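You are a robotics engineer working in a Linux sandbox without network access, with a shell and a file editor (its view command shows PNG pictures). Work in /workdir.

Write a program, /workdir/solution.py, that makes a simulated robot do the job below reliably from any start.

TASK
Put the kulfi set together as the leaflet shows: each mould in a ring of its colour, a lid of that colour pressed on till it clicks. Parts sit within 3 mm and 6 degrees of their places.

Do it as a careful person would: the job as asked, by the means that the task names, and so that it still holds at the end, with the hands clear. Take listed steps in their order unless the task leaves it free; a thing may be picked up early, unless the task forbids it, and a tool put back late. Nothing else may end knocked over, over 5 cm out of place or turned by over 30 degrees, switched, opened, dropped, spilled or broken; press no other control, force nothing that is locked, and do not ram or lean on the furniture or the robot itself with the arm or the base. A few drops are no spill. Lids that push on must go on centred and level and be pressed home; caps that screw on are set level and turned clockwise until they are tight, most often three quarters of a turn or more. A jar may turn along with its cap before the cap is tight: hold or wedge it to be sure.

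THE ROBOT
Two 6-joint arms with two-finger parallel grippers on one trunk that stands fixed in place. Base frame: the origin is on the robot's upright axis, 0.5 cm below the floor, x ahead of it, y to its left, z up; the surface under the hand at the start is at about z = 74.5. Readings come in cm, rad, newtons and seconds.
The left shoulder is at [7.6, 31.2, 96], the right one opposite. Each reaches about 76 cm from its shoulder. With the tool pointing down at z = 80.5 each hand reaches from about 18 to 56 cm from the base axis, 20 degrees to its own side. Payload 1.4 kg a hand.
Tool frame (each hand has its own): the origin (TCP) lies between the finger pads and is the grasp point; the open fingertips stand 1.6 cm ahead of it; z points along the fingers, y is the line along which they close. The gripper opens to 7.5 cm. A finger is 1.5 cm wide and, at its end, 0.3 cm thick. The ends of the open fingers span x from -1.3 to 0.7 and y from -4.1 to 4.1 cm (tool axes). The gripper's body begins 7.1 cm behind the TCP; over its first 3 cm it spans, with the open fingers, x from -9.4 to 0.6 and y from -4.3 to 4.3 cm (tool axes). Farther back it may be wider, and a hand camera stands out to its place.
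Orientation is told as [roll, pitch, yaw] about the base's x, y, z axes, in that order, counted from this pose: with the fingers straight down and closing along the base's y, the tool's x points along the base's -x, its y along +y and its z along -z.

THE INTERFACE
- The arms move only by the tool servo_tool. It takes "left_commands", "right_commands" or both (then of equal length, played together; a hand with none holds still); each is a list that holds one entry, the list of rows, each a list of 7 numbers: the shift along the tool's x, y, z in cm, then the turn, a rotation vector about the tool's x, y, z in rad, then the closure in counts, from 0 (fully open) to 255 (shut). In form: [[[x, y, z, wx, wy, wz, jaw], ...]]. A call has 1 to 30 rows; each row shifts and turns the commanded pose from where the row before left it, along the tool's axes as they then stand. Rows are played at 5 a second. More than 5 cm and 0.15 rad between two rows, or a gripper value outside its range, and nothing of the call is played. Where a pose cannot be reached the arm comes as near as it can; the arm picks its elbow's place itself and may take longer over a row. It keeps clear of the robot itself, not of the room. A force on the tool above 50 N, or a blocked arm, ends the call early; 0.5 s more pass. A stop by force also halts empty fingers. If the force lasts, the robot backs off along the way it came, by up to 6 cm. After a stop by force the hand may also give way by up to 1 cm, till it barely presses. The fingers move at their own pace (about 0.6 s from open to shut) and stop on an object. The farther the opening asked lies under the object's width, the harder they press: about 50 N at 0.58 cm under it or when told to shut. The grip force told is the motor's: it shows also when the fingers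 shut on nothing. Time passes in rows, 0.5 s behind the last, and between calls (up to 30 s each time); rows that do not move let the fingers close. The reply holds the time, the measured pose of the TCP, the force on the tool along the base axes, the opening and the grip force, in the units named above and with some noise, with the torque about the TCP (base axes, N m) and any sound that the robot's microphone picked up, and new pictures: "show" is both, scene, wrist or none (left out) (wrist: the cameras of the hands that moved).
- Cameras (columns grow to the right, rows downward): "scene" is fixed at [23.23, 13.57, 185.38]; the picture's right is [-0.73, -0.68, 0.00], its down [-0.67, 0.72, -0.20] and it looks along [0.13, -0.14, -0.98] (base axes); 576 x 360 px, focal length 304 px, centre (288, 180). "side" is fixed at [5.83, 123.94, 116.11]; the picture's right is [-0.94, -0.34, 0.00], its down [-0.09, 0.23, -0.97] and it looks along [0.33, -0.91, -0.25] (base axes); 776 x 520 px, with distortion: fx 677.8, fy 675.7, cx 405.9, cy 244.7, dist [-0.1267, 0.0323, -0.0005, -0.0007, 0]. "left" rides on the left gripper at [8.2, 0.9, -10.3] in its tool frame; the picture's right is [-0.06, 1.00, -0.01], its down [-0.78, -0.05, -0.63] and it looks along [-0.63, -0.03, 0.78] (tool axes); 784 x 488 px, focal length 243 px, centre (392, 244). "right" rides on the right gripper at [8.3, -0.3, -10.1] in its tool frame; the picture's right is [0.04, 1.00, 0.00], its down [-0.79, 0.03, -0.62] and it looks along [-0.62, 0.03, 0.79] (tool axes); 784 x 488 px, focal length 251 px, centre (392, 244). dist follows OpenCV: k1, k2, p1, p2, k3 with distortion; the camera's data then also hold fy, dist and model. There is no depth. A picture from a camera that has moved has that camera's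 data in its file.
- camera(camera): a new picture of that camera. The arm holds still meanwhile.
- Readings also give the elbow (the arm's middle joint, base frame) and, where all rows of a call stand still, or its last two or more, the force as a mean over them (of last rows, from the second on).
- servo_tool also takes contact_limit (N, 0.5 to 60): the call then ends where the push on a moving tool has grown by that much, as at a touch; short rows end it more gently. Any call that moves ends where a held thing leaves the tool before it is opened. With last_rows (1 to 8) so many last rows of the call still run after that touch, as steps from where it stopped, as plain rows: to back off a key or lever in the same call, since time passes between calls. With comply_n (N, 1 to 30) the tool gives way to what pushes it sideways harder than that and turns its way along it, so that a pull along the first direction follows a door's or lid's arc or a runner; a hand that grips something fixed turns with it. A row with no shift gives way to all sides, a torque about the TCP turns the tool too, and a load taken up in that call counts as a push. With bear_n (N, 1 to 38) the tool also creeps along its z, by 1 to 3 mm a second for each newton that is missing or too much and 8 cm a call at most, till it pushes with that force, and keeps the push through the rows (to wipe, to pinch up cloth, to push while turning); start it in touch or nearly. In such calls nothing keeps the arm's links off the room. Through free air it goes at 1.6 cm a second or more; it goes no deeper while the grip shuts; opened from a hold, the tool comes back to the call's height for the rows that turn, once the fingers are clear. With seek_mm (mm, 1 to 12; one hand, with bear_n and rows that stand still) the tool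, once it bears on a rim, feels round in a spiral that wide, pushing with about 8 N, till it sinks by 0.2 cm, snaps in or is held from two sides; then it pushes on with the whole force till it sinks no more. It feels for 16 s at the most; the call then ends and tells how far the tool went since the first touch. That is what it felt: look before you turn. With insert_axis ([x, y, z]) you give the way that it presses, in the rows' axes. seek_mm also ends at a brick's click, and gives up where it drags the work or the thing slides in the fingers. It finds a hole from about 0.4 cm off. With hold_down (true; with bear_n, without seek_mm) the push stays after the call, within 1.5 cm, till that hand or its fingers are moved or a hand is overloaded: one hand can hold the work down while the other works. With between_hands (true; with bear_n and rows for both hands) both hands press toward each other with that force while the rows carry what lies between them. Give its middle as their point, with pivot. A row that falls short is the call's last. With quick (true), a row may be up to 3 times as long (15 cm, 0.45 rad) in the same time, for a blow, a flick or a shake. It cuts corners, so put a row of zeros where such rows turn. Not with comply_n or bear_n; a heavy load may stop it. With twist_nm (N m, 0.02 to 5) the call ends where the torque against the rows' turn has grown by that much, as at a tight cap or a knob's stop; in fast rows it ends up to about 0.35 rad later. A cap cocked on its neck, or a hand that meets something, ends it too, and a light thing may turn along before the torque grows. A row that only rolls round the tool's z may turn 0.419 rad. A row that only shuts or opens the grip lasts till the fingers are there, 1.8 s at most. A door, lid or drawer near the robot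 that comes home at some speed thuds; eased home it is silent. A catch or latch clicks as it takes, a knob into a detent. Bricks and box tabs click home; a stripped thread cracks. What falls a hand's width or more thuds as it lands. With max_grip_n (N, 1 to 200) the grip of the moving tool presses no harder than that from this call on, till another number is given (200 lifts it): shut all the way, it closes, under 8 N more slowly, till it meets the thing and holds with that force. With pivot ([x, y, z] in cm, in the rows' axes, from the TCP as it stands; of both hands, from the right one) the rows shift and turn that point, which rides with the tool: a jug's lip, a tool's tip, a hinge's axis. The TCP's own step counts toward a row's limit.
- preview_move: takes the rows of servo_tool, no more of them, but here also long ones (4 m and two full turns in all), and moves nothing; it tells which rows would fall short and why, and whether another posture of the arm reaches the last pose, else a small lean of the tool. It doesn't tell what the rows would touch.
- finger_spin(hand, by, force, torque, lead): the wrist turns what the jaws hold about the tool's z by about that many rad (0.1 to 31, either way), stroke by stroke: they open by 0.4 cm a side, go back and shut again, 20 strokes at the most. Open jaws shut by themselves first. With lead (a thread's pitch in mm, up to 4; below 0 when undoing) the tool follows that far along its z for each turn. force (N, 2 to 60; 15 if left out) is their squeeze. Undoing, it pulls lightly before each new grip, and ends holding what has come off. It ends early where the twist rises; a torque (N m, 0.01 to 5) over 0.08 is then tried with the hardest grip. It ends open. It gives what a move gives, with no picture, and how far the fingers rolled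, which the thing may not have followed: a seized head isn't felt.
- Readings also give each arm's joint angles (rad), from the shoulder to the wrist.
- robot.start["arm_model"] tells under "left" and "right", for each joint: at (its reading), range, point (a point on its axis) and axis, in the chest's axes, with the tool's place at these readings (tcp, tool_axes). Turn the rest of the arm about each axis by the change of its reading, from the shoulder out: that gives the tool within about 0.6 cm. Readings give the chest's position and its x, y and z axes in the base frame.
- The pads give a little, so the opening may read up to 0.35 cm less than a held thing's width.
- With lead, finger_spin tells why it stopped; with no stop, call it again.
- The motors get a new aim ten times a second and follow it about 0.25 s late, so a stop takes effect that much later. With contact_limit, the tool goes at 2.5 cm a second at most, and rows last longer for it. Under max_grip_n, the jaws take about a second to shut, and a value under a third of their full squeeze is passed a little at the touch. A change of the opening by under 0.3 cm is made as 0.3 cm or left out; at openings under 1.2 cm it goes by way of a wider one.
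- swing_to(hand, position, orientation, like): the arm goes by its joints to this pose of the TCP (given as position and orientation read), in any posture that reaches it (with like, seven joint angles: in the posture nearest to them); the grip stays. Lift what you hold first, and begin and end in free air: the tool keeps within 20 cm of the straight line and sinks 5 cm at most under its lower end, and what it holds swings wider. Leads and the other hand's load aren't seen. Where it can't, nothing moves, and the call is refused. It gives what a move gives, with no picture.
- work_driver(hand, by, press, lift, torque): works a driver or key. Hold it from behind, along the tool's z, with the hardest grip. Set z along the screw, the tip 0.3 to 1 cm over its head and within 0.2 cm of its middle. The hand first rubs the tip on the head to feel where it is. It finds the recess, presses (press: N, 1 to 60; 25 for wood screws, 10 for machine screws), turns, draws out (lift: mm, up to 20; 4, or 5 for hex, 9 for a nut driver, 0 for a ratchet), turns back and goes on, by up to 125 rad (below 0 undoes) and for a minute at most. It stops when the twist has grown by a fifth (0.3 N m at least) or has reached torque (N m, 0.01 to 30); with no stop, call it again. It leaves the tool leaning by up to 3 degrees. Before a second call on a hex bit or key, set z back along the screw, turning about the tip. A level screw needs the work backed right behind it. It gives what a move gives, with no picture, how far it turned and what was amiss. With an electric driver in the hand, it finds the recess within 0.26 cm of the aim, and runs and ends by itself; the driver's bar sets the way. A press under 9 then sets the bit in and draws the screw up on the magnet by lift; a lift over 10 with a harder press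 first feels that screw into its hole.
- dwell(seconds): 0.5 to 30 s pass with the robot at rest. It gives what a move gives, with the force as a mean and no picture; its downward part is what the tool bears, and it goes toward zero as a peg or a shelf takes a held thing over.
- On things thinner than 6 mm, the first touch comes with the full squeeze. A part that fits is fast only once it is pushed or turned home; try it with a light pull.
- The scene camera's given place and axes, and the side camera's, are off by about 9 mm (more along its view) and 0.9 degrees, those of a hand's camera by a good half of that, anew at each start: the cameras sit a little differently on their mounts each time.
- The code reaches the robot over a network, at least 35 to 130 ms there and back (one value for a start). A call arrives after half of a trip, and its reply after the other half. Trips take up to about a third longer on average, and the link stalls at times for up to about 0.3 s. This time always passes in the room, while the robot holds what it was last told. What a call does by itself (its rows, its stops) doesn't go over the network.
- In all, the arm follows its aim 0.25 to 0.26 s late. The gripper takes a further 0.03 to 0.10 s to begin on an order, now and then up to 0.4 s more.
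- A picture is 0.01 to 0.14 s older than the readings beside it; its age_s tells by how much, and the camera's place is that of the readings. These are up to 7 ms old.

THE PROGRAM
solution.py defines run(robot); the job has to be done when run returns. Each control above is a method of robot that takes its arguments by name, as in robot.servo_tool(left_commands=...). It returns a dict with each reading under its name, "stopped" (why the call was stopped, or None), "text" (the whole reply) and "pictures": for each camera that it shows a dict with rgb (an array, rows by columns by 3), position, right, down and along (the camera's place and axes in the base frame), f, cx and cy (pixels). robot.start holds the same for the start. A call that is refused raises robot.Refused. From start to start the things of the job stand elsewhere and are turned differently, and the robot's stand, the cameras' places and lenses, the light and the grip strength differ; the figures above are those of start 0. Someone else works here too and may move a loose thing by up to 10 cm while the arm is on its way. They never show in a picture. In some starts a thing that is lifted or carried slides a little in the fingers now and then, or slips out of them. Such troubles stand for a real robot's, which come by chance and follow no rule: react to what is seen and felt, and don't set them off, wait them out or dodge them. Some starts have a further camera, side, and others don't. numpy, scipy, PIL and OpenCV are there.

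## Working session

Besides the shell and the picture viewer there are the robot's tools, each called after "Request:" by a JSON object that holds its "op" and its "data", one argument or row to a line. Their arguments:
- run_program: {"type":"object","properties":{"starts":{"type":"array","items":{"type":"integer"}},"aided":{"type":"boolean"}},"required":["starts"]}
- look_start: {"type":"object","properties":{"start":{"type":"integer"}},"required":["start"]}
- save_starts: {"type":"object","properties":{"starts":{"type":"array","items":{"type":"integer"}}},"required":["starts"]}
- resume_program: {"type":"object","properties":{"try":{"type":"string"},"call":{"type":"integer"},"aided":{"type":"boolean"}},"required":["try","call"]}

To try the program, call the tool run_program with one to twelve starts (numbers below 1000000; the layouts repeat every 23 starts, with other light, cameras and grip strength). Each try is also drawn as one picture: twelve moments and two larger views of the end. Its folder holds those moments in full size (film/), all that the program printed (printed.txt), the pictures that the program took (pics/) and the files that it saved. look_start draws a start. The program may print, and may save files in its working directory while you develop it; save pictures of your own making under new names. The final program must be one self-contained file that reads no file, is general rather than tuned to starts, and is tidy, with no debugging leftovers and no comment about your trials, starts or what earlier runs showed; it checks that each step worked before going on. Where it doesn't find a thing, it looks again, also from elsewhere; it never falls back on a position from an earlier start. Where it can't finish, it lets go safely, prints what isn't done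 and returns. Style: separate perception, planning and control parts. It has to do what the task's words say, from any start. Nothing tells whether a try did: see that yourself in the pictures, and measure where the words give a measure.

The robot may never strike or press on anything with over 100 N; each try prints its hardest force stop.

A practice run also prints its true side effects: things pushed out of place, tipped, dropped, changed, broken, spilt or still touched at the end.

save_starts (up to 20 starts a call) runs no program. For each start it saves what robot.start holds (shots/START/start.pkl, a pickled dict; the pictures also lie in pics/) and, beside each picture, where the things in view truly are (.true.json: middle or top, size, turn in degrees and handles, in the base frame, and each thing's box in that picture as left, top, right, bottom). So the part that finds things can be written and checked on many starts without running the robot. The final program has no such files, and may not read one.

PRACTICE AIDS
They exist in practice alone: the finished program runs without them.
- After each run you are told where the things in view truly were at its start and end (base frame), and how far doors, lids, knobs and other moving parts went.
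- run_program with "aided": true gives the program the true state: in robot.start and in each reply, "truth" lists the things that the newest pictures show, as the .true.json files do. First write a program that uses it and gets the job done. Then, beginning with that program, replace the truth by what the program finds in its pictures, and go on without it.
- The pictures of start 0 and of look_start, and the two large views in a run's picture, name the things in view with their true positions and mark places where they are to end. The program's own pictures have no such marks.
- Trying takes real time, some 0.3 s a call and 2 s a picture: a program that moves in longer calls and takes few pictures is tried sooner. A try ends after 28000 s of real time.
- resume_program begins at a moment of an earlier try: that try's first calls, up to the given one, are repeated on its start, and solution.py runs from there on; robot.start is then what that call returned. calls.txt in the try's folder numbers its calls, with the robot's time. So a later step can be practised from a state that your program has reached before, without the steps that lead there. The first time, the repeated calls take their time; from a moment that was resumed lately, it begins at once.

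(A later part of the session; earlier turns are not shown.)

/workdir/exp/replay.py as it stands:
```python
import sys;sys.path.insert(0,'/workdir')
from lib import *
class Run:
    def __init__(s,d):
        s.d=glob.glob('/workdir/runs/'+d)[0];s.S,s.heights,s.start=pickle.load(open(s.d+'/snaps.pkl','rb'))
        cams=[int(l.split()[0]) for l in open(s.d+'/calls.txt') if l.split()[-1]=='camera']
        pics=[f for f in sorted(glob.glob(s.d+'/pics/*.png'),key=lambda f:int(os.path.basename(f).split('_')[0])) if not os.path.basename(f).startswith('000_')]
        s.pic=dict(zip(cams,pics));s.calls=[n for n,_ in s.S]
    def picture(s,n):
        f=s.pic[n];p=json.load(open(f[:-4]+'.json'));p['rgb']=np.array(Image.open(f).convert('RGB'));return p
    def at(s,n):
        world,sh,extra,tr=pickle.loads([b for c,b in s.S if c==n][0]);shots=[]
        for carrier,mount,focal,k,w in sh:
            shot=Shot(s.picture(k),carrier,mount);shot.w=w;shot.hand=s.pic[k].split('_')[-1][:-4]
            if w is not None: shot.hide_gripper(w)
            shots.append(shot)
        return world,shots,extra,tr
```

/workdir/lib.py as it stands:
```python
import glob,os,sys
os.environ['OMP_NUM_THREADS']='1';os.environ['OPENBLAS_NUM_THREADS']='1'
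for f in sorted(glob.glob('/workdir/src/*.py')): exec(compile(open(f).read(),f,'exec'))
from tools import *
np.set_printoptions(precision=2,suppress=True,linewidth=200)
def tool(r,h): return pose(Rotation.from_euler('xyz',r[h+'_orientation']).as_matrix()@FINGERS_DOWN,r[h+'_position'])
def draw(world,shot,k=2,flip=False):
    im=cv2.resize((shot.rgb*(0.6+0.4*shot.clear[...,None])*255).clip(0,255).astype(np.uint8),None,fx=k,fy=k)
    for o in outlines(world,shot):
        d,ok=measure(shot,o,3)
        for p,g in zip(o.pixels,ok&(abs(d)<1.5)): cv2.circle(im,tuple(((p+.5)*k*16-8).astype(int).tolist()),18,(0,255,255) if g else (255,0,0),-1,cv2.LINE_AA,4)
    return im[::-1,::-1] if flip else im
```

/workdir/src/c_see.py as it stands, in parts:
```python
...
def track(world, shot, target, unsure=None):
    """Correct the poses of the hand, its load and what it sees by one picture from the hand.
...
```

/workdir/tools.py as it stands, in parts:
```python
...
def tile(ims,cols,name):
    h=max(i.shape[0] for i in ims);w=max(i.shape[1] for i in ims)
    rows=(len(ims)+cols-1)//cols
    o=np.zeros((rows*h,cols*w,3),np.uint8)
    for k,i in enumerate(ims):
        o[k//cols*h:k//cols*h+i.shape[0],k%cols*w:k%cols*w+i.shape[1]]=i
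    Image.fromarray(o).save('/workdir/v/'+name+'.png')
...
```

Request:
{"op": "run_program", "data": {
  "starts": [8,15,21,6,7,9],
  "aided": true
}}

```text
start 8: the program ran to its end; ended at 1446 s after 1216 calls; force stops 0; side effects: none; picture: runs/014_start8/film.png
truly, at the start (base frame, cm): kulfi stand middle [50.6, 6.4, 75.9], turned -54.0 degrees; kulfi mould middle [59.1, -15.4, 78.0], turned 68.0 degrees; kulfi mould middle [54.3, 34.5, 78.0], turned 93.0 degrees; kulfi mould middle [55.9, -22.0, 78.0], turned 76.0 degrees; kulfi mould middle [37.6, -13.7, 78.0], turned 73.0 degrees; kulfi mould middle [44.1, 26.9, 78.0], turned 131.0 degrees; kulfi mould middle [57.2, 25.9, 78.0], turned 98.0 degrees; mould lid middle [46.0, 33.6, 75.1], turned 89.0 degrees; mould lid middle [41.9, -24.3, 75.1], turned 66.0 degrees; mould lid middle [37.2, 31.5, 75.1], turned 133.0 degrees; mould lid middle [43.8, -11.4, 75.1], turned 109.0 degrees; mould lid middle [66.2, 41.7, 75.1], turned 82.0 degrees; mould lid middle [64.9, -30.3, 75.1], turned 82.0 degrees; kitchen roll middle [41.6, -40.8, 85.3], turned 124.0 degrees; water bottle middle [39.9, 47.5, 87.1], turned 122.0 degrees
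truly, at the end (base frame, cm): kulfi stand middle [46.1, 9.4, 75.9], turned -71.0 degrees; kulfi mould middle [40.8, 14.6, 78.7], turned 69.0 degrees; kulfi mould middle [47.1, 16.7, 78.7], turned 51.0 degrees; kulfi mould middle [43.0, 8.2, 78.7], turned 129.0 degrees; kulfi mould middle [49.3, 10.4, 78.7], turned 74.0 degrees; kulfi mould middle [45.2, 2.0, 78.7], turned 122.0 degrees; kulfi mould middle [51.5, 4.1, 78.7], turned 91.0 degrees; mould lid middle [47.1, 16.7, 83.4], turned 65.0 degrees; mould lid middle [40.8, 14.6, 83.4], turned 96.0 degrees; mould lid middle [43.0, 8.2, 83.4], turned 75.0 degrees; mould lid middle [49.3, 10.4, 83.4], turned 133.0 degrees; mould lid middle [66.2, 41.7, 75.1], turned 82.0 degrees; mould lid middle [45.2, 2.0, 83.4], turned 148.0 degrees; kitchen roll middle [41.6, -40.8, 85.3], turned 124.0 degrees; water bottle middle [39.9, 47.5, 87.1], turned 122.0 degrees
Looking again, as the green ring is not where it was.
Not done: a green ring lacks its mould.
calls 1215 cpu 57

start 15: the program ran to its end; ended at 1234 s after 1084 calls; force stops 0; side effects: none; picture: runs/014_start15/film.png
truly, at the start (base frame, cm): kulfi stand middle [51.0, 9.0, 75.7], turned -119.0 degrees; kulfi mould middle [60.2, -12.5, 77.8], turned 64.0 degrees; kulfi mould middle [68.3, 33.5, 77.8], turned 86.0 degrees; kulfi mould middle [47.1, -18.1, 77.8], turned 87.0 degrees; kulfi mould middle [58.7, 28.8, 77.8], turned 85.0 degrees; kulfi mould middle [48.1, 29.3, 77.8], turned 82.0 degrees; kulfi mould middle [36.4, -15.4, 77.8], turned 102.0 degrees; mould lid middle [57.6, -20.4, 74.9], turned 109.0 degrees; mould lid middle [40.3, -30.3, 74.9], turned 84.0 degrees; mould lid middle [35.8, 37.0, 74.9],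 turned 101.0 degrees; mould lid middle [58.6, 48.9, 74.9], turned 81.0 degrees; mould lid middle [46.0, -10.4, 74.9], turned 68.0 degrees; mould lid middle [58.3, 38.8, 74.9], turned 61.0 degrees; canister middle [29.1, -50.5, 81.8], turned -129.0 degrees; steel tumbler middle [45.8, 43.8, 78.2], turned 8.0 degrees; dark green bottle middle [64.4, -33.2, 86.1], turned -48.0 degrees
truly, at the end (base frame, cm): kulfi stand middle [50.3, 8.6, 75.7], turned -120.0 degrees; kulfi mould middle [50.8, 16.2, 78.5], turned 46.0 degrees; kulfi mould middle [56.7, 12.8, 78.5], turned 67.0 degrees; kulfi mould middle [47.3, 10.4, 78.5], turned 101.0 degrees; kulfi mould middle [53.3, 6.9, 78.5], turned 99.0 degrees; kulfi mould middle [44.0, 4.6, 78.5], turned 79.0 degrees; kulfi mould middle [49.8, 1.0, 78.5], turned 110.0 degrees; mould lid middle [50.8, 16.2, 83.4], turned 169.0 degrees; mould lid middle [56.7, 12.8, 83.4], turned 160.0 degrees; mould lid middle [53.3, 6.9, 83.4], turned 61.0 degrees; mould lid middle [47.3, 10.4, 83.4], turned 59.0 degrees; mould lid middle [44.0, 4.6, 83.4], turned 85.0 degrees; mould lid middle [49.8, 1.0, 83.4], turned 6.0 degrees; canister middle [29.1, -50.5, 81.8], turned -129.0 degrees
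Looking again, as a green lid nearby is not where it was.
Not done: a pink mould lacks its lid.
calls 1083 cpu 49

start 21: the program ran to its end; ended at 892 s after 766 calls; force stops 0; side effects: none; picture: runs/014_start21/film.png
truly, at the start (base frame, cm): kulfi stand middle [45.4, 3.1, 76.0], turned -81.0 degrees; kulfi mould middle [59.4, -24.5, 78.1], turned 70.0 degrees; kulfi mould middle [57.6, 26.5, 78.1], turned 63.0 degrees; kulfi mould middle [72.5, 21.1, 78.1], turned 74.0 degrees; kulfi mould middle [42.2, 19.6, 78.1], turned 117.0 degrees; kulfi mould middle [63.3, -19.6, 78.1], turned 83.0 degrees; kulfi mould middle [51.6, -24.9, 78.1], turned 81.0 degrees; mould lid middle [42.3, 29.2, 75.2], turned 79.0 degrees; mould lid middle [43.3, -37.6, 75.2], turned 102.0 degrees; mould lid middle [59.2, -41.2, 75.2], turned 80.0 degrees; mould lid middle [51.1, -18.7, 75.2], turned 108.0 degrees; mould lid middle [69.2, 36.1, 75.2], turned 64.0 degrees; mould lid middle [47.5, 39.1, 75.2], turned 116.0 degrees; tumbler middle [34.5, -55.6, 78.4], turned 44.0 degrees; washing-up liquid middle [64.1, 9.9, 85.1], turned -39.0 degrees
truly, at the end (base frame, cm): kulfi stand middle [45.4, 3.1, 76.0], turned -81.0 degrees; kulfi mould middle [41.0, 9.4, 78.8], turned 115.0 degrees; kulfi mould middle [47.8, 10.4, 78.8], turned 42.0 degrees; kulfi mould middle [49.5, 22.1, 78.1], turned 71.0 degrees; kulfi mould middle [48.8, 3.7, 78.8], turned 88.0 degrees; kulfi mould middle [43.1, -4.2, 78.8], turned 95.0 degrees; kulfi mould middle [49.9, -3.2, 78.8], turned 134.0 degrees; mould lid middle [47.8, 10.4, 83.7], turned 55.0 degrees; mould lid middle [41.0, 9.4, 83.7], turned 162.0 degrees; mould lid middle [59.2, -41.2, 75.2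], turned 80.0 degrees; mould lid middle [48.8, 3.7, 83.7], turned 133.0 degrees; mould lid middle [43.1, -4.2, 83.7], turned 17.0 degrees; mould lid middle [49.9, -3.2, 83.7], turned 67.0 degrees; tumbler middle [34.5, -55.6, 78.4], turned 44.0 degrees
Looking again, as the yellow mould can't be made out in the fingers.
Looking again, as the yellow mould can't be made out in the fingers.
Looking again, as the yellow mould can't be made out in the fingers.
Looking again, as the yellow mould can't be made out in the fingers.
Looking again, as the yellow mould can't be made out in the fingers.
Looking again, as the yellow mould can't be made out in the fingers.
Looking again, as the yellow mould can't be made out in the fingers.
Looking again, as the yellow mould can't be made out in the fingers.
Not done: a yellow ring lacks its mould.
calls 765 cpu 35

start 6: the program ran to its end; ended at 1084 s after 1040 calls; force stops 0; side effects: none; picture: runs/014_start6/film.png
truly, at the start (base frame, cm): kulfi stand middle [47.7, 2.5, 75.8], turned -69.0 degrees; kulfi mould middle [35.6, -22.1, 77.8], turned 104.0 degrees; kulfi mould middle [54.5, 24.9, 77.8], turned 96.0 degrees; kulfi mould middle [58.5, -13.1, 77.8], turned 100.0 degrees; kulfi mould middle [50.3, -24.8, 77.8], turned 91.0 degrees; kulfi mould middle [66.6, 32.6, 77.8], turned 82.0 degrees; kulfi mould middle [41.2, 28.6, 77.8], turned 116.0 degrees; mould lid middle [56.3, 35.0, 75.0], turned 134.0 degrees; mould lid middle [66.3, -34.4, 75.0], turned 74.0 degrees; mould lid middle [57.3, 43.1, 75.0], turned 58.0 degrees; mould lid middle [52.0, -33.8, 75.0], turned 71.0 degrees; mould lid middle [44.5, 38.4, 75.0], turned 96.0 degrees; mould lid middle [36.9, -12.1, 75.0], turned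 110.0 degrees; dark green bottle middle [49.0, 60.7, 86.2], turned -89.0 degrees
truly, at the end (base frame, cm): kulfi stand middle [47.7, 2.5, 75.8], turned -69.0 degrees; kulfi mould middle [42.2, 7.6, 78.5], turned 133.0 degrees; kulfi mould middle [48.4, 9.9, 78.5], turned 77.0 degrees; kulfi mould middle [44.6, 1.3, 78.5], turned 134.0 degrees; kulfi mould middle [50.9, 3.7, 78.5], turned 126.0 degrees; kulfi mould middle [47.0, -5.0, 78.5], turned 37.0 degrees; kulfi mould middle [53.2, -2.5, 78.5], turned 68.0 degrees; mould lid middle [48.4, 9.9, 83.2], turned 103.0 degrees; mould lid middle [42.2, 7.6, 83.2], turned 124.0 degrees; mould lid middle [57.3, 43.1, 75.0], turned 58.0 degrees; mould lid middle [44.6, 1.3, 83.2], turned 116.0 degrees; mould lid middle [47.0, -5.0, 83.2], turned 42.0 degrees; mould lid middle [53.2, -2.5, 83.2], turned 111.0 degrees; dark green bottle middle [49.0, 60.7, 86.2], turned -89.0 degrees
Not done: a green ring lacks its mould.
calls 1039 cpu 42

start 7: the program ran to its end; ended at 833 s after 669 calls; force stops 0; side effects: none; picture: runs/014_start7/film.png
truly, at the start (base frame, cm): kulfi stand middle [52.4, 8.8, 75.8], turned -52.0 degrees; kulfi mould middle [58.8, 37.4, 77.9], turned 56.0 degrees; kulfi mould middle [65.6, -22.2, 77.9], turned 81.0 degrees; kulfi mould middle [47.6, 24.7, 77.9], turned 51.0 degrees; kulfi mould middle [60.8, -13.5, 77.9], turned 68.0 degrees; kulfi mould middle [61.5, 29.3, 77.9], turned 76.0 degrees; kulfi mould middle [50.0, -17.8, 77.9], turned 108.0 degrees; mould lid middle [49.3, 44.6, 75.0], turned 118.0 degrees; mould lid middle [41.0, -30.8, 75.0], turned 55.0 degrees; mould lid middle [40.8, 34.0, 75.0], turned 88.0 degrees; mould lid middle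 [58.6, -32.9, 75.0], turned 89.0 degrees; mould lid middle [59.2, 47.7, 75.0], turned 94.0 degrees; mould lid middle [42.0, -11.8, 75.0], turned 119.0 degrees; kitchen roll middle [37.9, 63.6, 85.1], turned -60.0 degrees
truly, at the end (base frame, cm): kulfi stand middle [52.3, 8.8, 75.8], turned -52.0 degrees; kulfi mould middle [50.8, 16.3, 78.6], turned 30.0 degrees; kulfi mould middle [45.4, 12.0, 78.6], turned 121.0 degrees; kulfi mould middle [55.0, 10.9, 78.6], turned 37.0 degrees; kulfi mould middle [49.7, 6.7, 78.6], turned 114.0 degrees; kulfi mould middle [53.9, 1.2, 78.6], turned 73.0 degrees; kulfi mould middle [59.3, 5.6, 78.6], turned 142.0 degrees; mould lid middle [50.8, 16.3, 83.5], turned 84.0 degrees; mould lid middle [45.4, 12.0, 83.5], turned 102.0 degrees; mould lid middle [55.0, 10.9, 83.5], turned 60.0 degrees; mould lid middle [49.7, 6.7, 83.5], turned 131.0 degrees; mould lid middle [53.9, 1.2, 83.5], turned 45.0 degrees; mould lid middle [59.3, 5.6, 83.5], turned 166.0 degrees; kitchen roll middle [37.9, 63.6, 85.1], turned -60.0 degrees
calls 668 cpu 27

start 9: the program ran to its end; ended at 1561 s after 1464 calls; force stops 0; side effects: ks lid3 is still touched; picture: runs/014_start9/film.png
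truly, at the start (base frame, cm): kulfi stand middle [46.5, 9.9, 76.3], turned -71.0 degrees; kulfi mould middle [42.7, 32.7, 78.5], turned 107.0 degrees; kulfi mould middle [48.8, -17.3, 78.5], turned 135.0 degrees; kulfi mould middle [59.1, -15.5, 78.5], turned 94.0 degrees; kulfi mould middle [53.6, 38.4, 78.5], turned 80.0 degrees; kulfi mould middle [57.3, -2.3, 78.5], turned 89.0 degrees; kulfi mould middle [59.8, 30.3, 78.5], turned 62.0 degrees; mould lid middle [37.2, 28.2, 75.5], turned 54.0 degrees; mould lid middle [43.8, 40.7, 75.5], turned 119.0 degrees; mould lid middle [35.0, -8.8, 75.5], turned 70.0 degrees; mould lid middle [51.4, -31.4, 75.5], turned 72.0 degrees; mould lid middle [61.4, -25.4, 75.5], turned 109.0 degrees; mould lid middle [48.9, 54.6, 75.5], turned 130.0 degrees; tumbler middle [36.3, -42.9, 78.7], turned -78.0 degrees
truly, at the end (base frame, cm): kulfi stand middle [45.5, 9.9, 76.3], turned -69.0 degrees; kulfi mould middle [46.4, 17.5, 79.1], turned 92.0 degrees; kulfi mould middle [40.0, 15.1, 79.1], turned 169.0 degrees; kulfi mould middle [42.4, 8.7, 79.1], turned 135.0 degrees; kulfi mould middle [48.8, 11.0, 79.1], turned 36.0 degrees; kulfi mould middle [50.9, 4.8, 79.4], turned 125.0 degrees; kulfi mould middle [20.5, 16.2, 76.0], turned 86.0 degrees; mould lid middle [46.4, 17.5, 84.1], turned 39.0 degrees; mould lid middle [40.0, 15.1, 84.1], turned 90.0 degrees; mould lid middle [48.8, 11.0, 84.1], turned 100.0 degrees; mould lid middle [42.4, 8.7, 84.1], turned 119.0 degrees; mould lid middle [61.4, -25.4, 75.5], turned 109.0 degrees; mould lid middle [10.6, 53.4, 106.8], turned 179.0 degrees; tumbler middle [36.3, -42.9, 78.7], turned -78.0 degrees
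Looking again, as the arm stopped in row 26 (left hand): the held thing left the tool.
Looking again, as the green mould is not where it was.
Looking again, as the green mould is not where it was.
Looking again, as the green mould is not where it was.
Looking again, as the green mould is not where it was.
Looking again, as the green mould is not where it was.
Looking again, as the green mould is not where it was.
Looking again, as the green mould is not where it was.
Looking again, as the yellow lid is not where it was.
Looking again, as the green lid did not go down into its place.
Looking again, as the green lid did not go down into its place.
Looking again, as the green lid did not go down into its place.
Looking again, as the green lid did not go down into its place.
Looking again, as the green lid did not go down into its place.
Looking again, as the green lid did not go down into its place.
Looking again, as the green lid did not go down into its place.
Looking again, as the green lid did not go down into its place.
Not done: a green ring lacks its mould.
Not done: a green mould lacks its lid.
calls 1463 cpu 70
```

```bash
cd /workdir; python exp/sum.py 014; grep -h 'seat \[' runs/014_start{8,15,6}/trace.txt | cut -c1-150 | awk 'NR%3==0' | head -50
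```

```text
014_start6 FAIL m6 l5 dz 0.0 1039 snaps [12, 14, 11, 16, 9] | 173 ASKEW green mould True False False; 228 ASKEW green mould True False False; 277 ASKEW green mould True False False; 328 ASKEW green mould True False False; 379 ASKEW green mould True False False; 430 ASKEW green mould True False False; 479 ASKEW green mould True False False ...10
014_start7 OK   m6 l6 dz 0.0 668 snaps [22, 19, 20, 19, 16, 14] | 586 HIGH 
014_start8 FAIL m6 l5 dz 0.0 1215 snaps [23, 22, 22, 24, 18] | 286 ASKEW green mould True False False; 346 ASKEW green mould True False False; 397 ASKEW green mould True False False; 446 ASKEW green mould True False False; 501 ASKEW green mould True False False; 549 ASKEW green mould True False False; 599 ASKEW green mould True False False ...14
014_start9 FAIL m4 l4 dz 0.0 1463 snaps [20, 21, 21, 24] | 73 ASKEW yellow mould True False False; 127 ASKEW yellow mould True False False; 181 ASKEW yellow mould True False False; 231 ASKEW yellow mould True False False; 332 ASKEW yellow mould True False False; 537 ASKEW green mould True False False; 588 ASKEW green mould True False False ...48
014_start15 OK   m6 l6 dz 0.0 1083 snaps [22, 22, 23, 22, 25, 22] | 89 a green lid nearby moved; 340 ASKEW green mould True False False; 643 ASKEW pink lid True True True; 752 ASKEW pink lid False False False; 788 ASKEW pink lid False False False; 827 ASKEW pink lid False False False; 863 ASKEW pink lid False False False ...10
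014_start21 FAIL m5 l5 dz 0.0 765 snaps [8, 14, 14, 13, 11] | 211 yellow mould can't be made out in fingers; 229 yellow mould can't be made out in fingers; 247 yellow mould can't be made out in fingers; 265 yellow mould can't be made out in fingers; 283 yellow mould can't be made out in fingers; 301 yellow mould can't be made out in fingers; 319 yellow mould can't be made out in fingers ...9
 177    track cam [-0.06  0.02  0.18  0.17  0.26  0.29] tgt [54.04  8.2  74.25] 42/45 427/449 seat [ 0.06 -0.02 -0.09 -0.21 -0.61]
 346    track cam [ 0.21 -0.18  0.36  0.47  0.98  0.02] tgt [57.53  2.64 74.22] 52/54 507/520 seat [-0.01  0.29 -0.11 -1.01 -0.58]
 501    track cam [ 0.19 -0.2   0.38  0.24  0.8  -0.07] tgt [57.35  2.31 74.16] 45/48 443/460 seat [-0.03  0.33 -0.17  0.32 -0.73]
 648    track cam [-0.13 -0.32  0.19  0.11  0.53  0.12] tgt [57.37  2.19 74.16] 43/49 404/425 seat [ 0.09  0.11 -0.18  0.34  2.14]
 846    track cam [-0.05 -0.21  0.17 -0.23  0.24  0.29] tgt [46.05  1.81 74.04] 38/39 427/439 seat [ 0.15  0.21 -0.29  0.41  1.62]
1003    track cam [-0.04 -0.22  0.15 -0.03 -0.11  0.16] tgt [47.78 16.55 74.45] 0/0 423/448 seat [-0.    0.01  0.12  0.01  0.1 ]
1055    track cam [ 0.11 -0.24  0.5   0.4   0.55 -0.27] tgt [41.35 14.59 81.81] 21/21 345/352 seat [-0.05  0.06  0.03 -0.42 -0.33]
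1160    track cam [-0.02  0.29  0.27 -0.31 -0.36  0.15] tgt [43.78  8.44 74.21] 0/0 358/366 seat [-0.02  0.08 -0.13 -0.15  1.66]
1213    track cam [-0.09  0.13  0.51  0.39  0.74 -0.21] tgt [45.55  2.2  81.82] 21/22 280/284 seat [-0.01  0.02  0.03  0.56 -0.31]
 190    track cam [ 0.19  0.16  0.39 -0.11  0.23  0.37] tgt [53.73  7.51 74.69] 38/41 370/373 seat [-0.01  0.02 -0.01  0.28 -0.27]
 340    track cam [-0.07  0.17  0.42 -0.2   0.1   0.2 ] tgt [44.07  4.66 74.51] 27/28 271/277 seat [ 0.05  0.24 -0.18  0.58 -0.3 ]
 485    track cam [ 0.24 -0.03  0.36  0.03  0.19  0.12] tgt [56.08 12.43 82.17] 46/46 327/337 seat [-0.04  0.14 -0.1  -1.66  0.  ]
 590    track cam [ 0.15 -0.01  0.4   0.04  0.82  0.03] tgt [52.74  6.95 74.71] 0/0 404/416 seat [-0.01  0.02  0.01 -0.88 -0.1 ]
 643    track cam [ 0.15  0.09  0.36 -0.02  0.44 -0.06] tgt [47.01 10.33 82.18] 26/26 341/344 seat [-0.04  0.04  0.28  1.19  1.19]
 752    track cam [ 0.15  0.03  0.35 -0.01  0.35 -0.02] tgt [47.02 10.29 82.2 ] 23/24 349/355 seat [-0.03  0.13 -0.07 -0.18  1.52]
 827    track cam [ 0.08  0.25  0.38 -0.01  0.44  0.2 ] tgt [47.12 10.61 74.57] 0/0 334/340 seat [-0.14  0.01 -0.12 -0.08  0.9 ]
 863    track cam [ 0.08  0.21  0.43 -0.05  0.43  0.19] tgt [47.13 10.51 82.17] 24/25 316/320 seat [-0.04  0.05 -0.1   0.41  0.46]
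 937    track cam [ 0.1   0.22  0.41 -0.07  0.41  0.16] tgt [47.1  10.44 74.6 ] 0/0 328/330 seat [-0.01  0.05 -0.09 -0.99 -0.11]
 977    track cam [ 0.1   0.18  0.37 -0.06  0.33  0.23] tgt [47.08 10.48 82.2 ] 27/27 330/336 seat [ 0.01  0.   -0.07  0.32 -0.02]
1081    track cam [ 0.05 -0.04  0.27  0.02  0.31 -0.  ] tgt [43.27  4.54 74.71] 0/0 221/221 seat [-0.05  0.    0.01 -0.37 -0.82]
 126    track cam [ 0.12 -0.03  0.56  0.31  0.44 -0.37] tgt [41.5   7.2  74.09] 25/25 456/457 seat [ 0.02  0.1  -0.21  0.37  0.15]
 277    track cam [ 0.02  0.    0.57 -0.31  0.69  0.09] tgt [50.11  3.22 74.05] 42/46 395/419 seat [ 0.21  0.14 -0.24  0.33 -0.64]
 430    track cam [-0.03 -0.14  0.54 -0.34  0.62  0.23] tgt [50.08  3.34 74.06] 43/47 394/422 seat [ 0.13  0.17 -0.23  0.58  0.18]
 584    track cam [ 0.03  0.11  0.42  0.26  0.62 -0.36] tgt [43.84  1.17 74.07] 36/36 362/366 seat [-0.1   0.26 -0.22  0.32 -1.69]
 739    track cam [ 0.13 -0.05  0.6  -0.24  0.77  0.11] tgt [52.44 -2.94 74.12] 47/51 295/308 seat [ 0.19  0.17 -0.17  0.55 -1.26]
 847    track cam [ 0.    0.01  0.43 -0.17  0.46 -0.09] tgt [47.46  9.66 81.85] 40/40 379/402 seat [ 0.01  0.03  0.03 -0.41 -0.2 ]
 944    track cam [ 0.01  0.1   0.44  0.42  0.35 -0.1 ] tgt [43.66  1.09 74.18] 0/0 285/300 seat [ 0.03  0.07 -0.12 -1.18 -0.89]
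 992    track cam [ 0.1   0.19  0.43  0.32  0.36 -0.2 ] tgt [52.27 -2.74 81.82] 39/39 481/486 seat [-0.02  0.1   0.   -0.23  0.21]
```

```bash
cd /workdir && grep -v ' mv ' runs/014_start21/trace.txt | awk '$1>=185 && $1<=232' | cut -c1-210; grep -v ' mv ' runs/014_start9/trace.txt | grep -B8 -A12 'held thing left' | cut -c1-230 | head -34
cat > exp/v1.py <<'E'
from replay import *
ims=[];crop=sys.argv[1]=='c'
for a in sys.argv[2:]:
    d,n=a.split(':');R=Run(d);world,shots,target,tr=R.at(int(n))
    if not isinstance(target,str): track(world,shots[0],target)
    for shot in shots[:2]:
        im=draw(world,shot,2 if crop else 1,shot.hand!='scene')
        ims.append(im[250:900,434:1134] if crop else im)
tile(ims,2,'a')
E
cd exp; python v1.py f 014_start21:211 014_start21:229
```

```text
 194     glide [-0.    0.04  0.11  0.17  0.7  -0.  ] 
 195    track cam [ 0.06  0.1  -0.02  0.48  0.4  -0.44] tgt [73.34 21.05 73.82] 122/137 122/137
 206     glide [0.01 0.02 0.07 1.03 1.89 0.22] 
 211    track cam [ 0.02  0.34 -0.05 -0.16 -0.08  0.39] tgt [42.3   2.48 73.82] 66/66 390/392 load [5.45 0.   4.04] 58.4 45/88 tilt 8.7 0
 211 SETBACK the yellow mould can't be made out in the fingers
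 214 WORLD True 0.3s s 0.9770 z 73.82 stand [45.7   3.08] -82.0 yl[ 51.2 -19.1] pl[ 43.1 -38.2] gl[48.2 39.1] gl[70.  35.8] gm[ 51.5 -25. ] yl[ 59.  -41.8] gm[ 63.3 -19.9] pl[43.  29.3] []
 216    track cam [ 0.01  0.36 -0.04  0.01 -0.13  0.43] tgt [42.31  2.5  73.82] 65/65 390/394 load [ 5.46 -0.14  3.99] 61.4 62/81 tilt 3.9 0
 228     glide [-0.03  0.05  0.06  0.77  0.46 -0.41] 
 229    track cam [-0.08  0.44 -0.09  0.07 -0.2   0.34] tgt [42.29  2.46 73.82] 62/62 358/359 load [ 5.46 -0.14  3.99] 61.4 24/63 tilt 3.8 4
 229 SETBACK the yellow mould can't be made out in the fingers
 622    track cam [ 0.4  -0.12  0.17 -0.44  0.9   0.06] tgt [51.81  4.66 74.31] 35/36 344/366 load [1.54 0.04 6.93] 19.0 49/50 tilt 2.4 2
 634     glide [-0.42  0.3   0.07  3.25  5.43  0.09] 
 637    track cam [ 0.34 -0.13  0.15 -0.3   0.69  0.25] tgt [51.87  4.58 74.85] 32/38 401/431 seat [ 0.15 -0.07 -0.16  1.78 -3.12]
 637 PLAN 0.8s green mould [60.53 29.95] left t32 h-12 c1.6 -> left t32 h-47 c0.7 None
 639    track cam [ 0.11 -0.41 -0.05 -0.03  0.57  0.26] tgt [60.78 30.01 74.31] 68/89 68/89
 647     glide [-0.1   0.01 -0.11 -0.26  0.26 -0.19] 
 648    track cam [ 0.06 -0.11 -0.09  0.23 -0.   -0.06] tgt [61.   30.16 74.31] 90/102 90/102
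 657     glide [-0.03 -0.1   0.17  0.24  0.72 -0.33] 
 660   !! stopped in row 26 (left hand): the held thing left the tool; the commanded pose is now the measured one None
 660 SETBACK the arm stopped in row 26 (left hand): the held thing left the tool
 665 WORLD False 0.3s s 0.9697 z 74.31 stand [46.24 10.  ] -69.8 pl[35.7 -8.5] pl[ 51.9 -31.2] gl[ 62.  -25.2] gl[50.  54.5] yl[45.  40.7] gm[19.7 17.1] [('lid', 'yellow')]
 674 WORLD True 0.9s s 0.9697 z 74.31 stand [46.28  9.92] -69.9 pl[35.7 -8.6] pl[ 51.8 -30.9] gl[ 61.8 -25. ] gl[50.  54.5] yl[45.  40.7] yl[38.3 28.2] gm[19.8 16. ] []
 674 PLAN 2.0s green mould [19.78 16.03] left t8 h-5 c4.4 -> left t8 h-107 c1.6 None
 676    track cam [-0.17  0.14 -0.04 -0.31 -0.1  -0.29] tgt [19.9  16.04 74.31] 9/68 9/68 REFUTED green mould [ 9. 68.]
 676 SETBACK the green mould is not where it was
 680 WORLD True 0.3s s 0.9697 z 74.31 stand [46.24 10.  ] -69.7 pl[35.7 -8.5] pl[ 51.9 -31.2] gl[ 62.  -25.2] gl[50.  54.5] yl[45.  40.7] yl[38.4 28.2] gm[19.8 17.1] []
 680 PLAN 2.0s green mould [19.79 17.09] left t8 h-3 c4.3 -> left t8 h-60 c1.5 None
 682    track cam [-0.19  0.16 -0.01  0.11  0.07 -0.2 ] tgt [19.61 17.01 74.31] 8/67 8/67 REFUTED green mould [ 8. 67.]
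 682 SETBACK the green mould is not where it was
 686 WORLD True 0.3s s 0.9697 z 74.31 stand [46.24  9.99] -69.7 pl[35.7 -8.5] pl[ 52.  -31.2] gl[ 61.9 -25.2] gl[50.  54.5] yl[45.  40.7] yl[38.5 28.2] gm[19.8 17.1] []
 686 PLAN 2.1s green mould [19.77 17.08] left t8 h-3 c4.3 -> left t8 h-60 c1.5 None
 688    track cam [-0.19  0.24 -0.01 -0.05 -0.08 -0.19] tgt [19.82 16.54 74.31] 8/66 8/66 REFUTED green mould [ 8. 66.]
```

View /workdir/v/a.png

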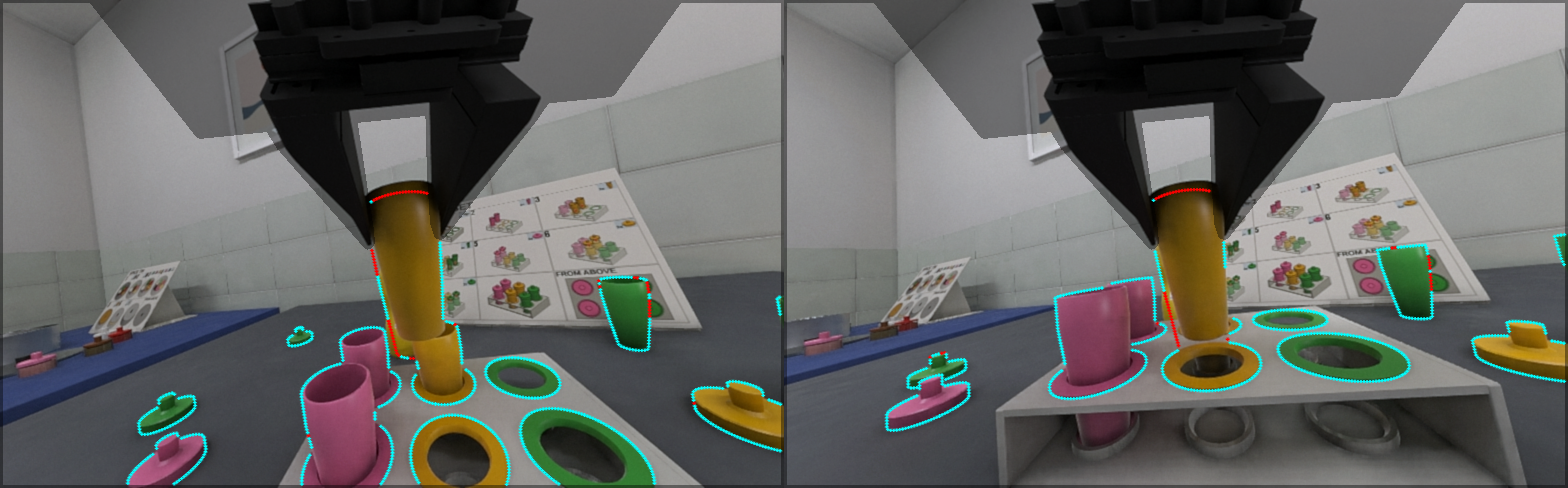

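```bash
cd /workdir && awk '$1>=611 && $1<=637' runs/014_start9/trace.txt | cut -c1-170; for s in 6 7 8 9 15 21; do echo -n "$s: "; grep -v ' mv ' runs/014_start$s/trace.txt | grep -A1 'load \[' | grep glide | awk 'NR%2==0' | python -c "
import sys,re,numpy as np
A=np.array([np.array(re.findall(r'\[([^\]]*)\]',l)[0].split(),float) for l in sys.stdin]);np.set_printoptions(linewidth=200);print((np.hypot(A[:,0],A[:,1])*100).round().astype(int),np.hypot(A[:,3],A[:,4]).round().astype(int))"; done; awk '$1>=576 && $1<=587' runs/014_start7/trace.txt | cut -c1-170
```

```text
 611    track cam [ 0.19  0.33  0.64 -0.44  0.89 -0.14] tgt [51.78  4.71 74.31] 59/59 276/293 load [1.78 0.01 6.81] 22.1 57/72 tilt 1.5 1
 612       mv l 2 [50.29  5.71 91.44] lag [ 0.02  0.3  -1.11] F [ 4 -2  1] w 4.22   
 613       mv l 1 [50.37  5.71 90.77] lag [ 0.05  0.46 -0.97] F [ 5 -2  1] w 4.22   
 614       mv l 1 [50.3   5.64 90.05] lag [ 0.01  0.53 -0.89] F [ 4 -1  0] w 4.22   
 615       mv l 1 [50.37  5.66 89.01] lag [ 0.08  0.64 -1.16] F [ 4 -2  0] w 4.22   
 616       mv l 1 [50.18  5.44 88.65] lag [-0.06  0.51 -1.05] F [ 6 -4  1] w 4.22   
 617       mv l 1 [50.13  5.46 88.34] lag [-0.14  0.47 -1.01] F [ 2 -2  0] w 4.22   
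 618       mv l 1 [50.26  5.42 88.37] lag [-0.08  0.37 -0.71] F [ 2 -1  0] w 4.22   
 619       mv l 1 [50.24  5.44 88.03] lag [-0.06  0.3  -0.77] F [ 4 -3  1] w 4.22   
 620       mv l 1 [50.18  5.42 87.65] lag [-0.09  0.2  -0.9 ] F [ 0 -1  0] w 4.22   
 621       mv l 1 [50.16  5.51 87.36] lag [-0.13  0.19 -0.94] F [-2  0 -1] w 4.22   
 621     glide [ 0.03  0.06  0.09 -0.45 -0.51 -0.24] 
 622    track cam [ 0.4  -0.12  0.17 -0.44  0.9   0.06] tgt [51.81  4.66 74.31] 35/36 344/366 load [1.54 0.04 6.93] 19.0 49/50 tilt 2.4 2
 623       mv l 1 [50.51  5.49 87.29] lag [-0.02  0.03 -0.21] F [ 1 -1  0] w 4.22   
 624       mv l 1 [50.44  5.85 86.37] lag [-0.07  0.2  -0.33] F [ 2 -1  0] w 4.22   
 625       mv l 1 [50.51  5.8  85.92] lag [-0.03  0.19  0.02] F [ 0 -1  0] w 4.22   
 626       mv l 1 [50.46  5.81 85.23] lag [-0.02  0.19  0.13] F [ 1 -1  1] w 4.22   
 627       mv l 1 [50.52  5.73 84.74] lag [0.08 0.09 0.44] F [ 1 -1  1] w 4.22   
 628       mv l 1 [50.46  5.78 84.13] lag [0.13 0.06 0.63] F [ 0 -2  1] w 4.22   
 629       mv l 1 [50.48  5.8  83.55] lag [0.25 0.02 0.75] F [1 0 0] w 4.22   
 630       mv l 1 [50.49  5.76 83.  ] lag [ 0.4  -0.09  0.72] F [0 0 1] w 4.22   
 631       mv l 1 [50.52  5.79 82.8 ] lag [ 0.61 -0.17  0.89] F [0 0 0] w 4.22   
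 632       mv l 1 [50.52  5.77 82.51] lag [ 0.82 -0.29  0.91] F [1 0 1] w 4.22   
 633       mv l 1 [50.5   5.75 81.98] lag [ 1.03 -0.43  0.63] F [ 4 -2  0] w 4.22   
 634       mv l 1 [50.44  5.75 81.66] lag [ 1.22 -0.59  0.56] F [ 5 -1  2] w 4.22   
 634     glide [-0.42  0.3   0.07  3.25  5.43  0.09] 
 635       mv l 3 [49.79  6.12 81.12] lag [ 0.57 -0.22  0.02] F [ 1 -1  0] w 5.59   
 636       mv l 9 [49.03  6.63 87.68] lag [-0.19  0.29 -1.42] F [-4  2 -2] w 5.59   
 637    track cam [ 0.34 -0.13  0.15 -0.3   0.69  0.25] tgt [51.87  4.58 74.85] 32/38 401/431 seat [ 0.15 -0.07 -0.16  1.78 -3.12]
 637 PLAN 0.8s green mould [60.53 29.95] left t32 h-12 c1.6 -> left t32 h-47 c0.7 None
6: [ 6 13 28  8  5  7  9  6  3  9 55 62  4 12 18 12 14  2 11 11] [1 2 4 2 1 0 1 1 1 2 7 7 1 2 3 2 2 1 1 0]
7: [35 10 22 30  8 10  6  8  7 17  8 34 13] [4 1 3 5 1 3 3 1 0 1 2 1 0]
8: [ 5 24 57 38 53 49 34 59 41 55 28 64 42 69 24 72 26 50  6 17  3  5  9] [ 2  4  6  7  4  5  2  5  3  5  1  5 16  7  2  8 12 10  2  0  1  1  1]
9: [25 21 27 27 28 43 40  4 61 25 47 52  4  1  9 13  5  9  1  6  9  7  5  4 14  9  4 12  1  4  7  6  1  6 10  6  0  9  6  8] [1 1 2 2 3 4 3 1 5 7 5 6 1 1 3 2 2 1 2 1 1 0 1 0 1 1 1 1 1 1 2 0 1 0 1 0 0 1 0 0]
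15: [ 6 22  2 25 25 25 27  2  4 20 10 10  3  9  9  7] [3 3 1 6 6 6 7 0 1 0 2 1 1 1 0 0]
21: [ 6  9 30 11  1  9  4 10  8  5 10 11  2  9 13] [0 4 4 1 1 1 0 1 1 0 0 1 1 1 0]
 576       mv l 1 [58.64  5.96 85.81] lag [-0.01 -0.17  1.03] F [ 0 -1  1] w 1.33   
 577       mv l 1 [58.79  5.99 85.7 ] lag [ 0.15 -0.12  1.2 ] F [-1  0  1] w 1.33   
 578       mv l 1 [58.76  5.89 85.74] lag [ 0.23 -0.19  1.24] F [1 0 2] w 1.33   
 579       mv l 1 [58.86  5.85 85.7 ] lag [ 0.43 -0.26  1.2 ] F [ 1 -1  3] w 1.33   
 580       mv l 1 [58.83  5.85 85.71] lag [ 0.56 -0.32  1.21] F [ 5 -3  5] w 1.33   
 581       mv l 1 [58.81  5.86 85.68] lag [ 0.7  -0.38  1.18] F [ 3 -1  4] w 1.33   
 582       mv l 1 [58.75  5.89 85.69] lag [ 0.8  -0.42  1.19] F [ 3 -2  4] w 1.33   
 583       mv l 1 [58.71  5.93 85.68] lag [ 0.89 -0.43  1.18] F [ 3 -2  3] w 1.33   
 584       mv l 1 [58.6   6.   85.71] lag [ 0.89 -0.39  1.21] F [ 6 -4  3] w 1.33   
 585       mv l 1 [58.58  5.89 85.68] lag [ 0.92 -0.5   1.44] F [ 5 -3  4] w 1.33   
 586       mv l 1 [58.56  5.94 85.66] lag [ 0.95 -0.51  1.42] F [ 2 -2  4] w 1.33   
 586     glide [-0.06  0.06 -0.82  0.95  1.58 -0.54] HIGH
 587       mv l 7 [57.4   6.47 88.79] lag [-0.21  0.02 -1.45] F [-4  2 -2] w 1.33   
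```

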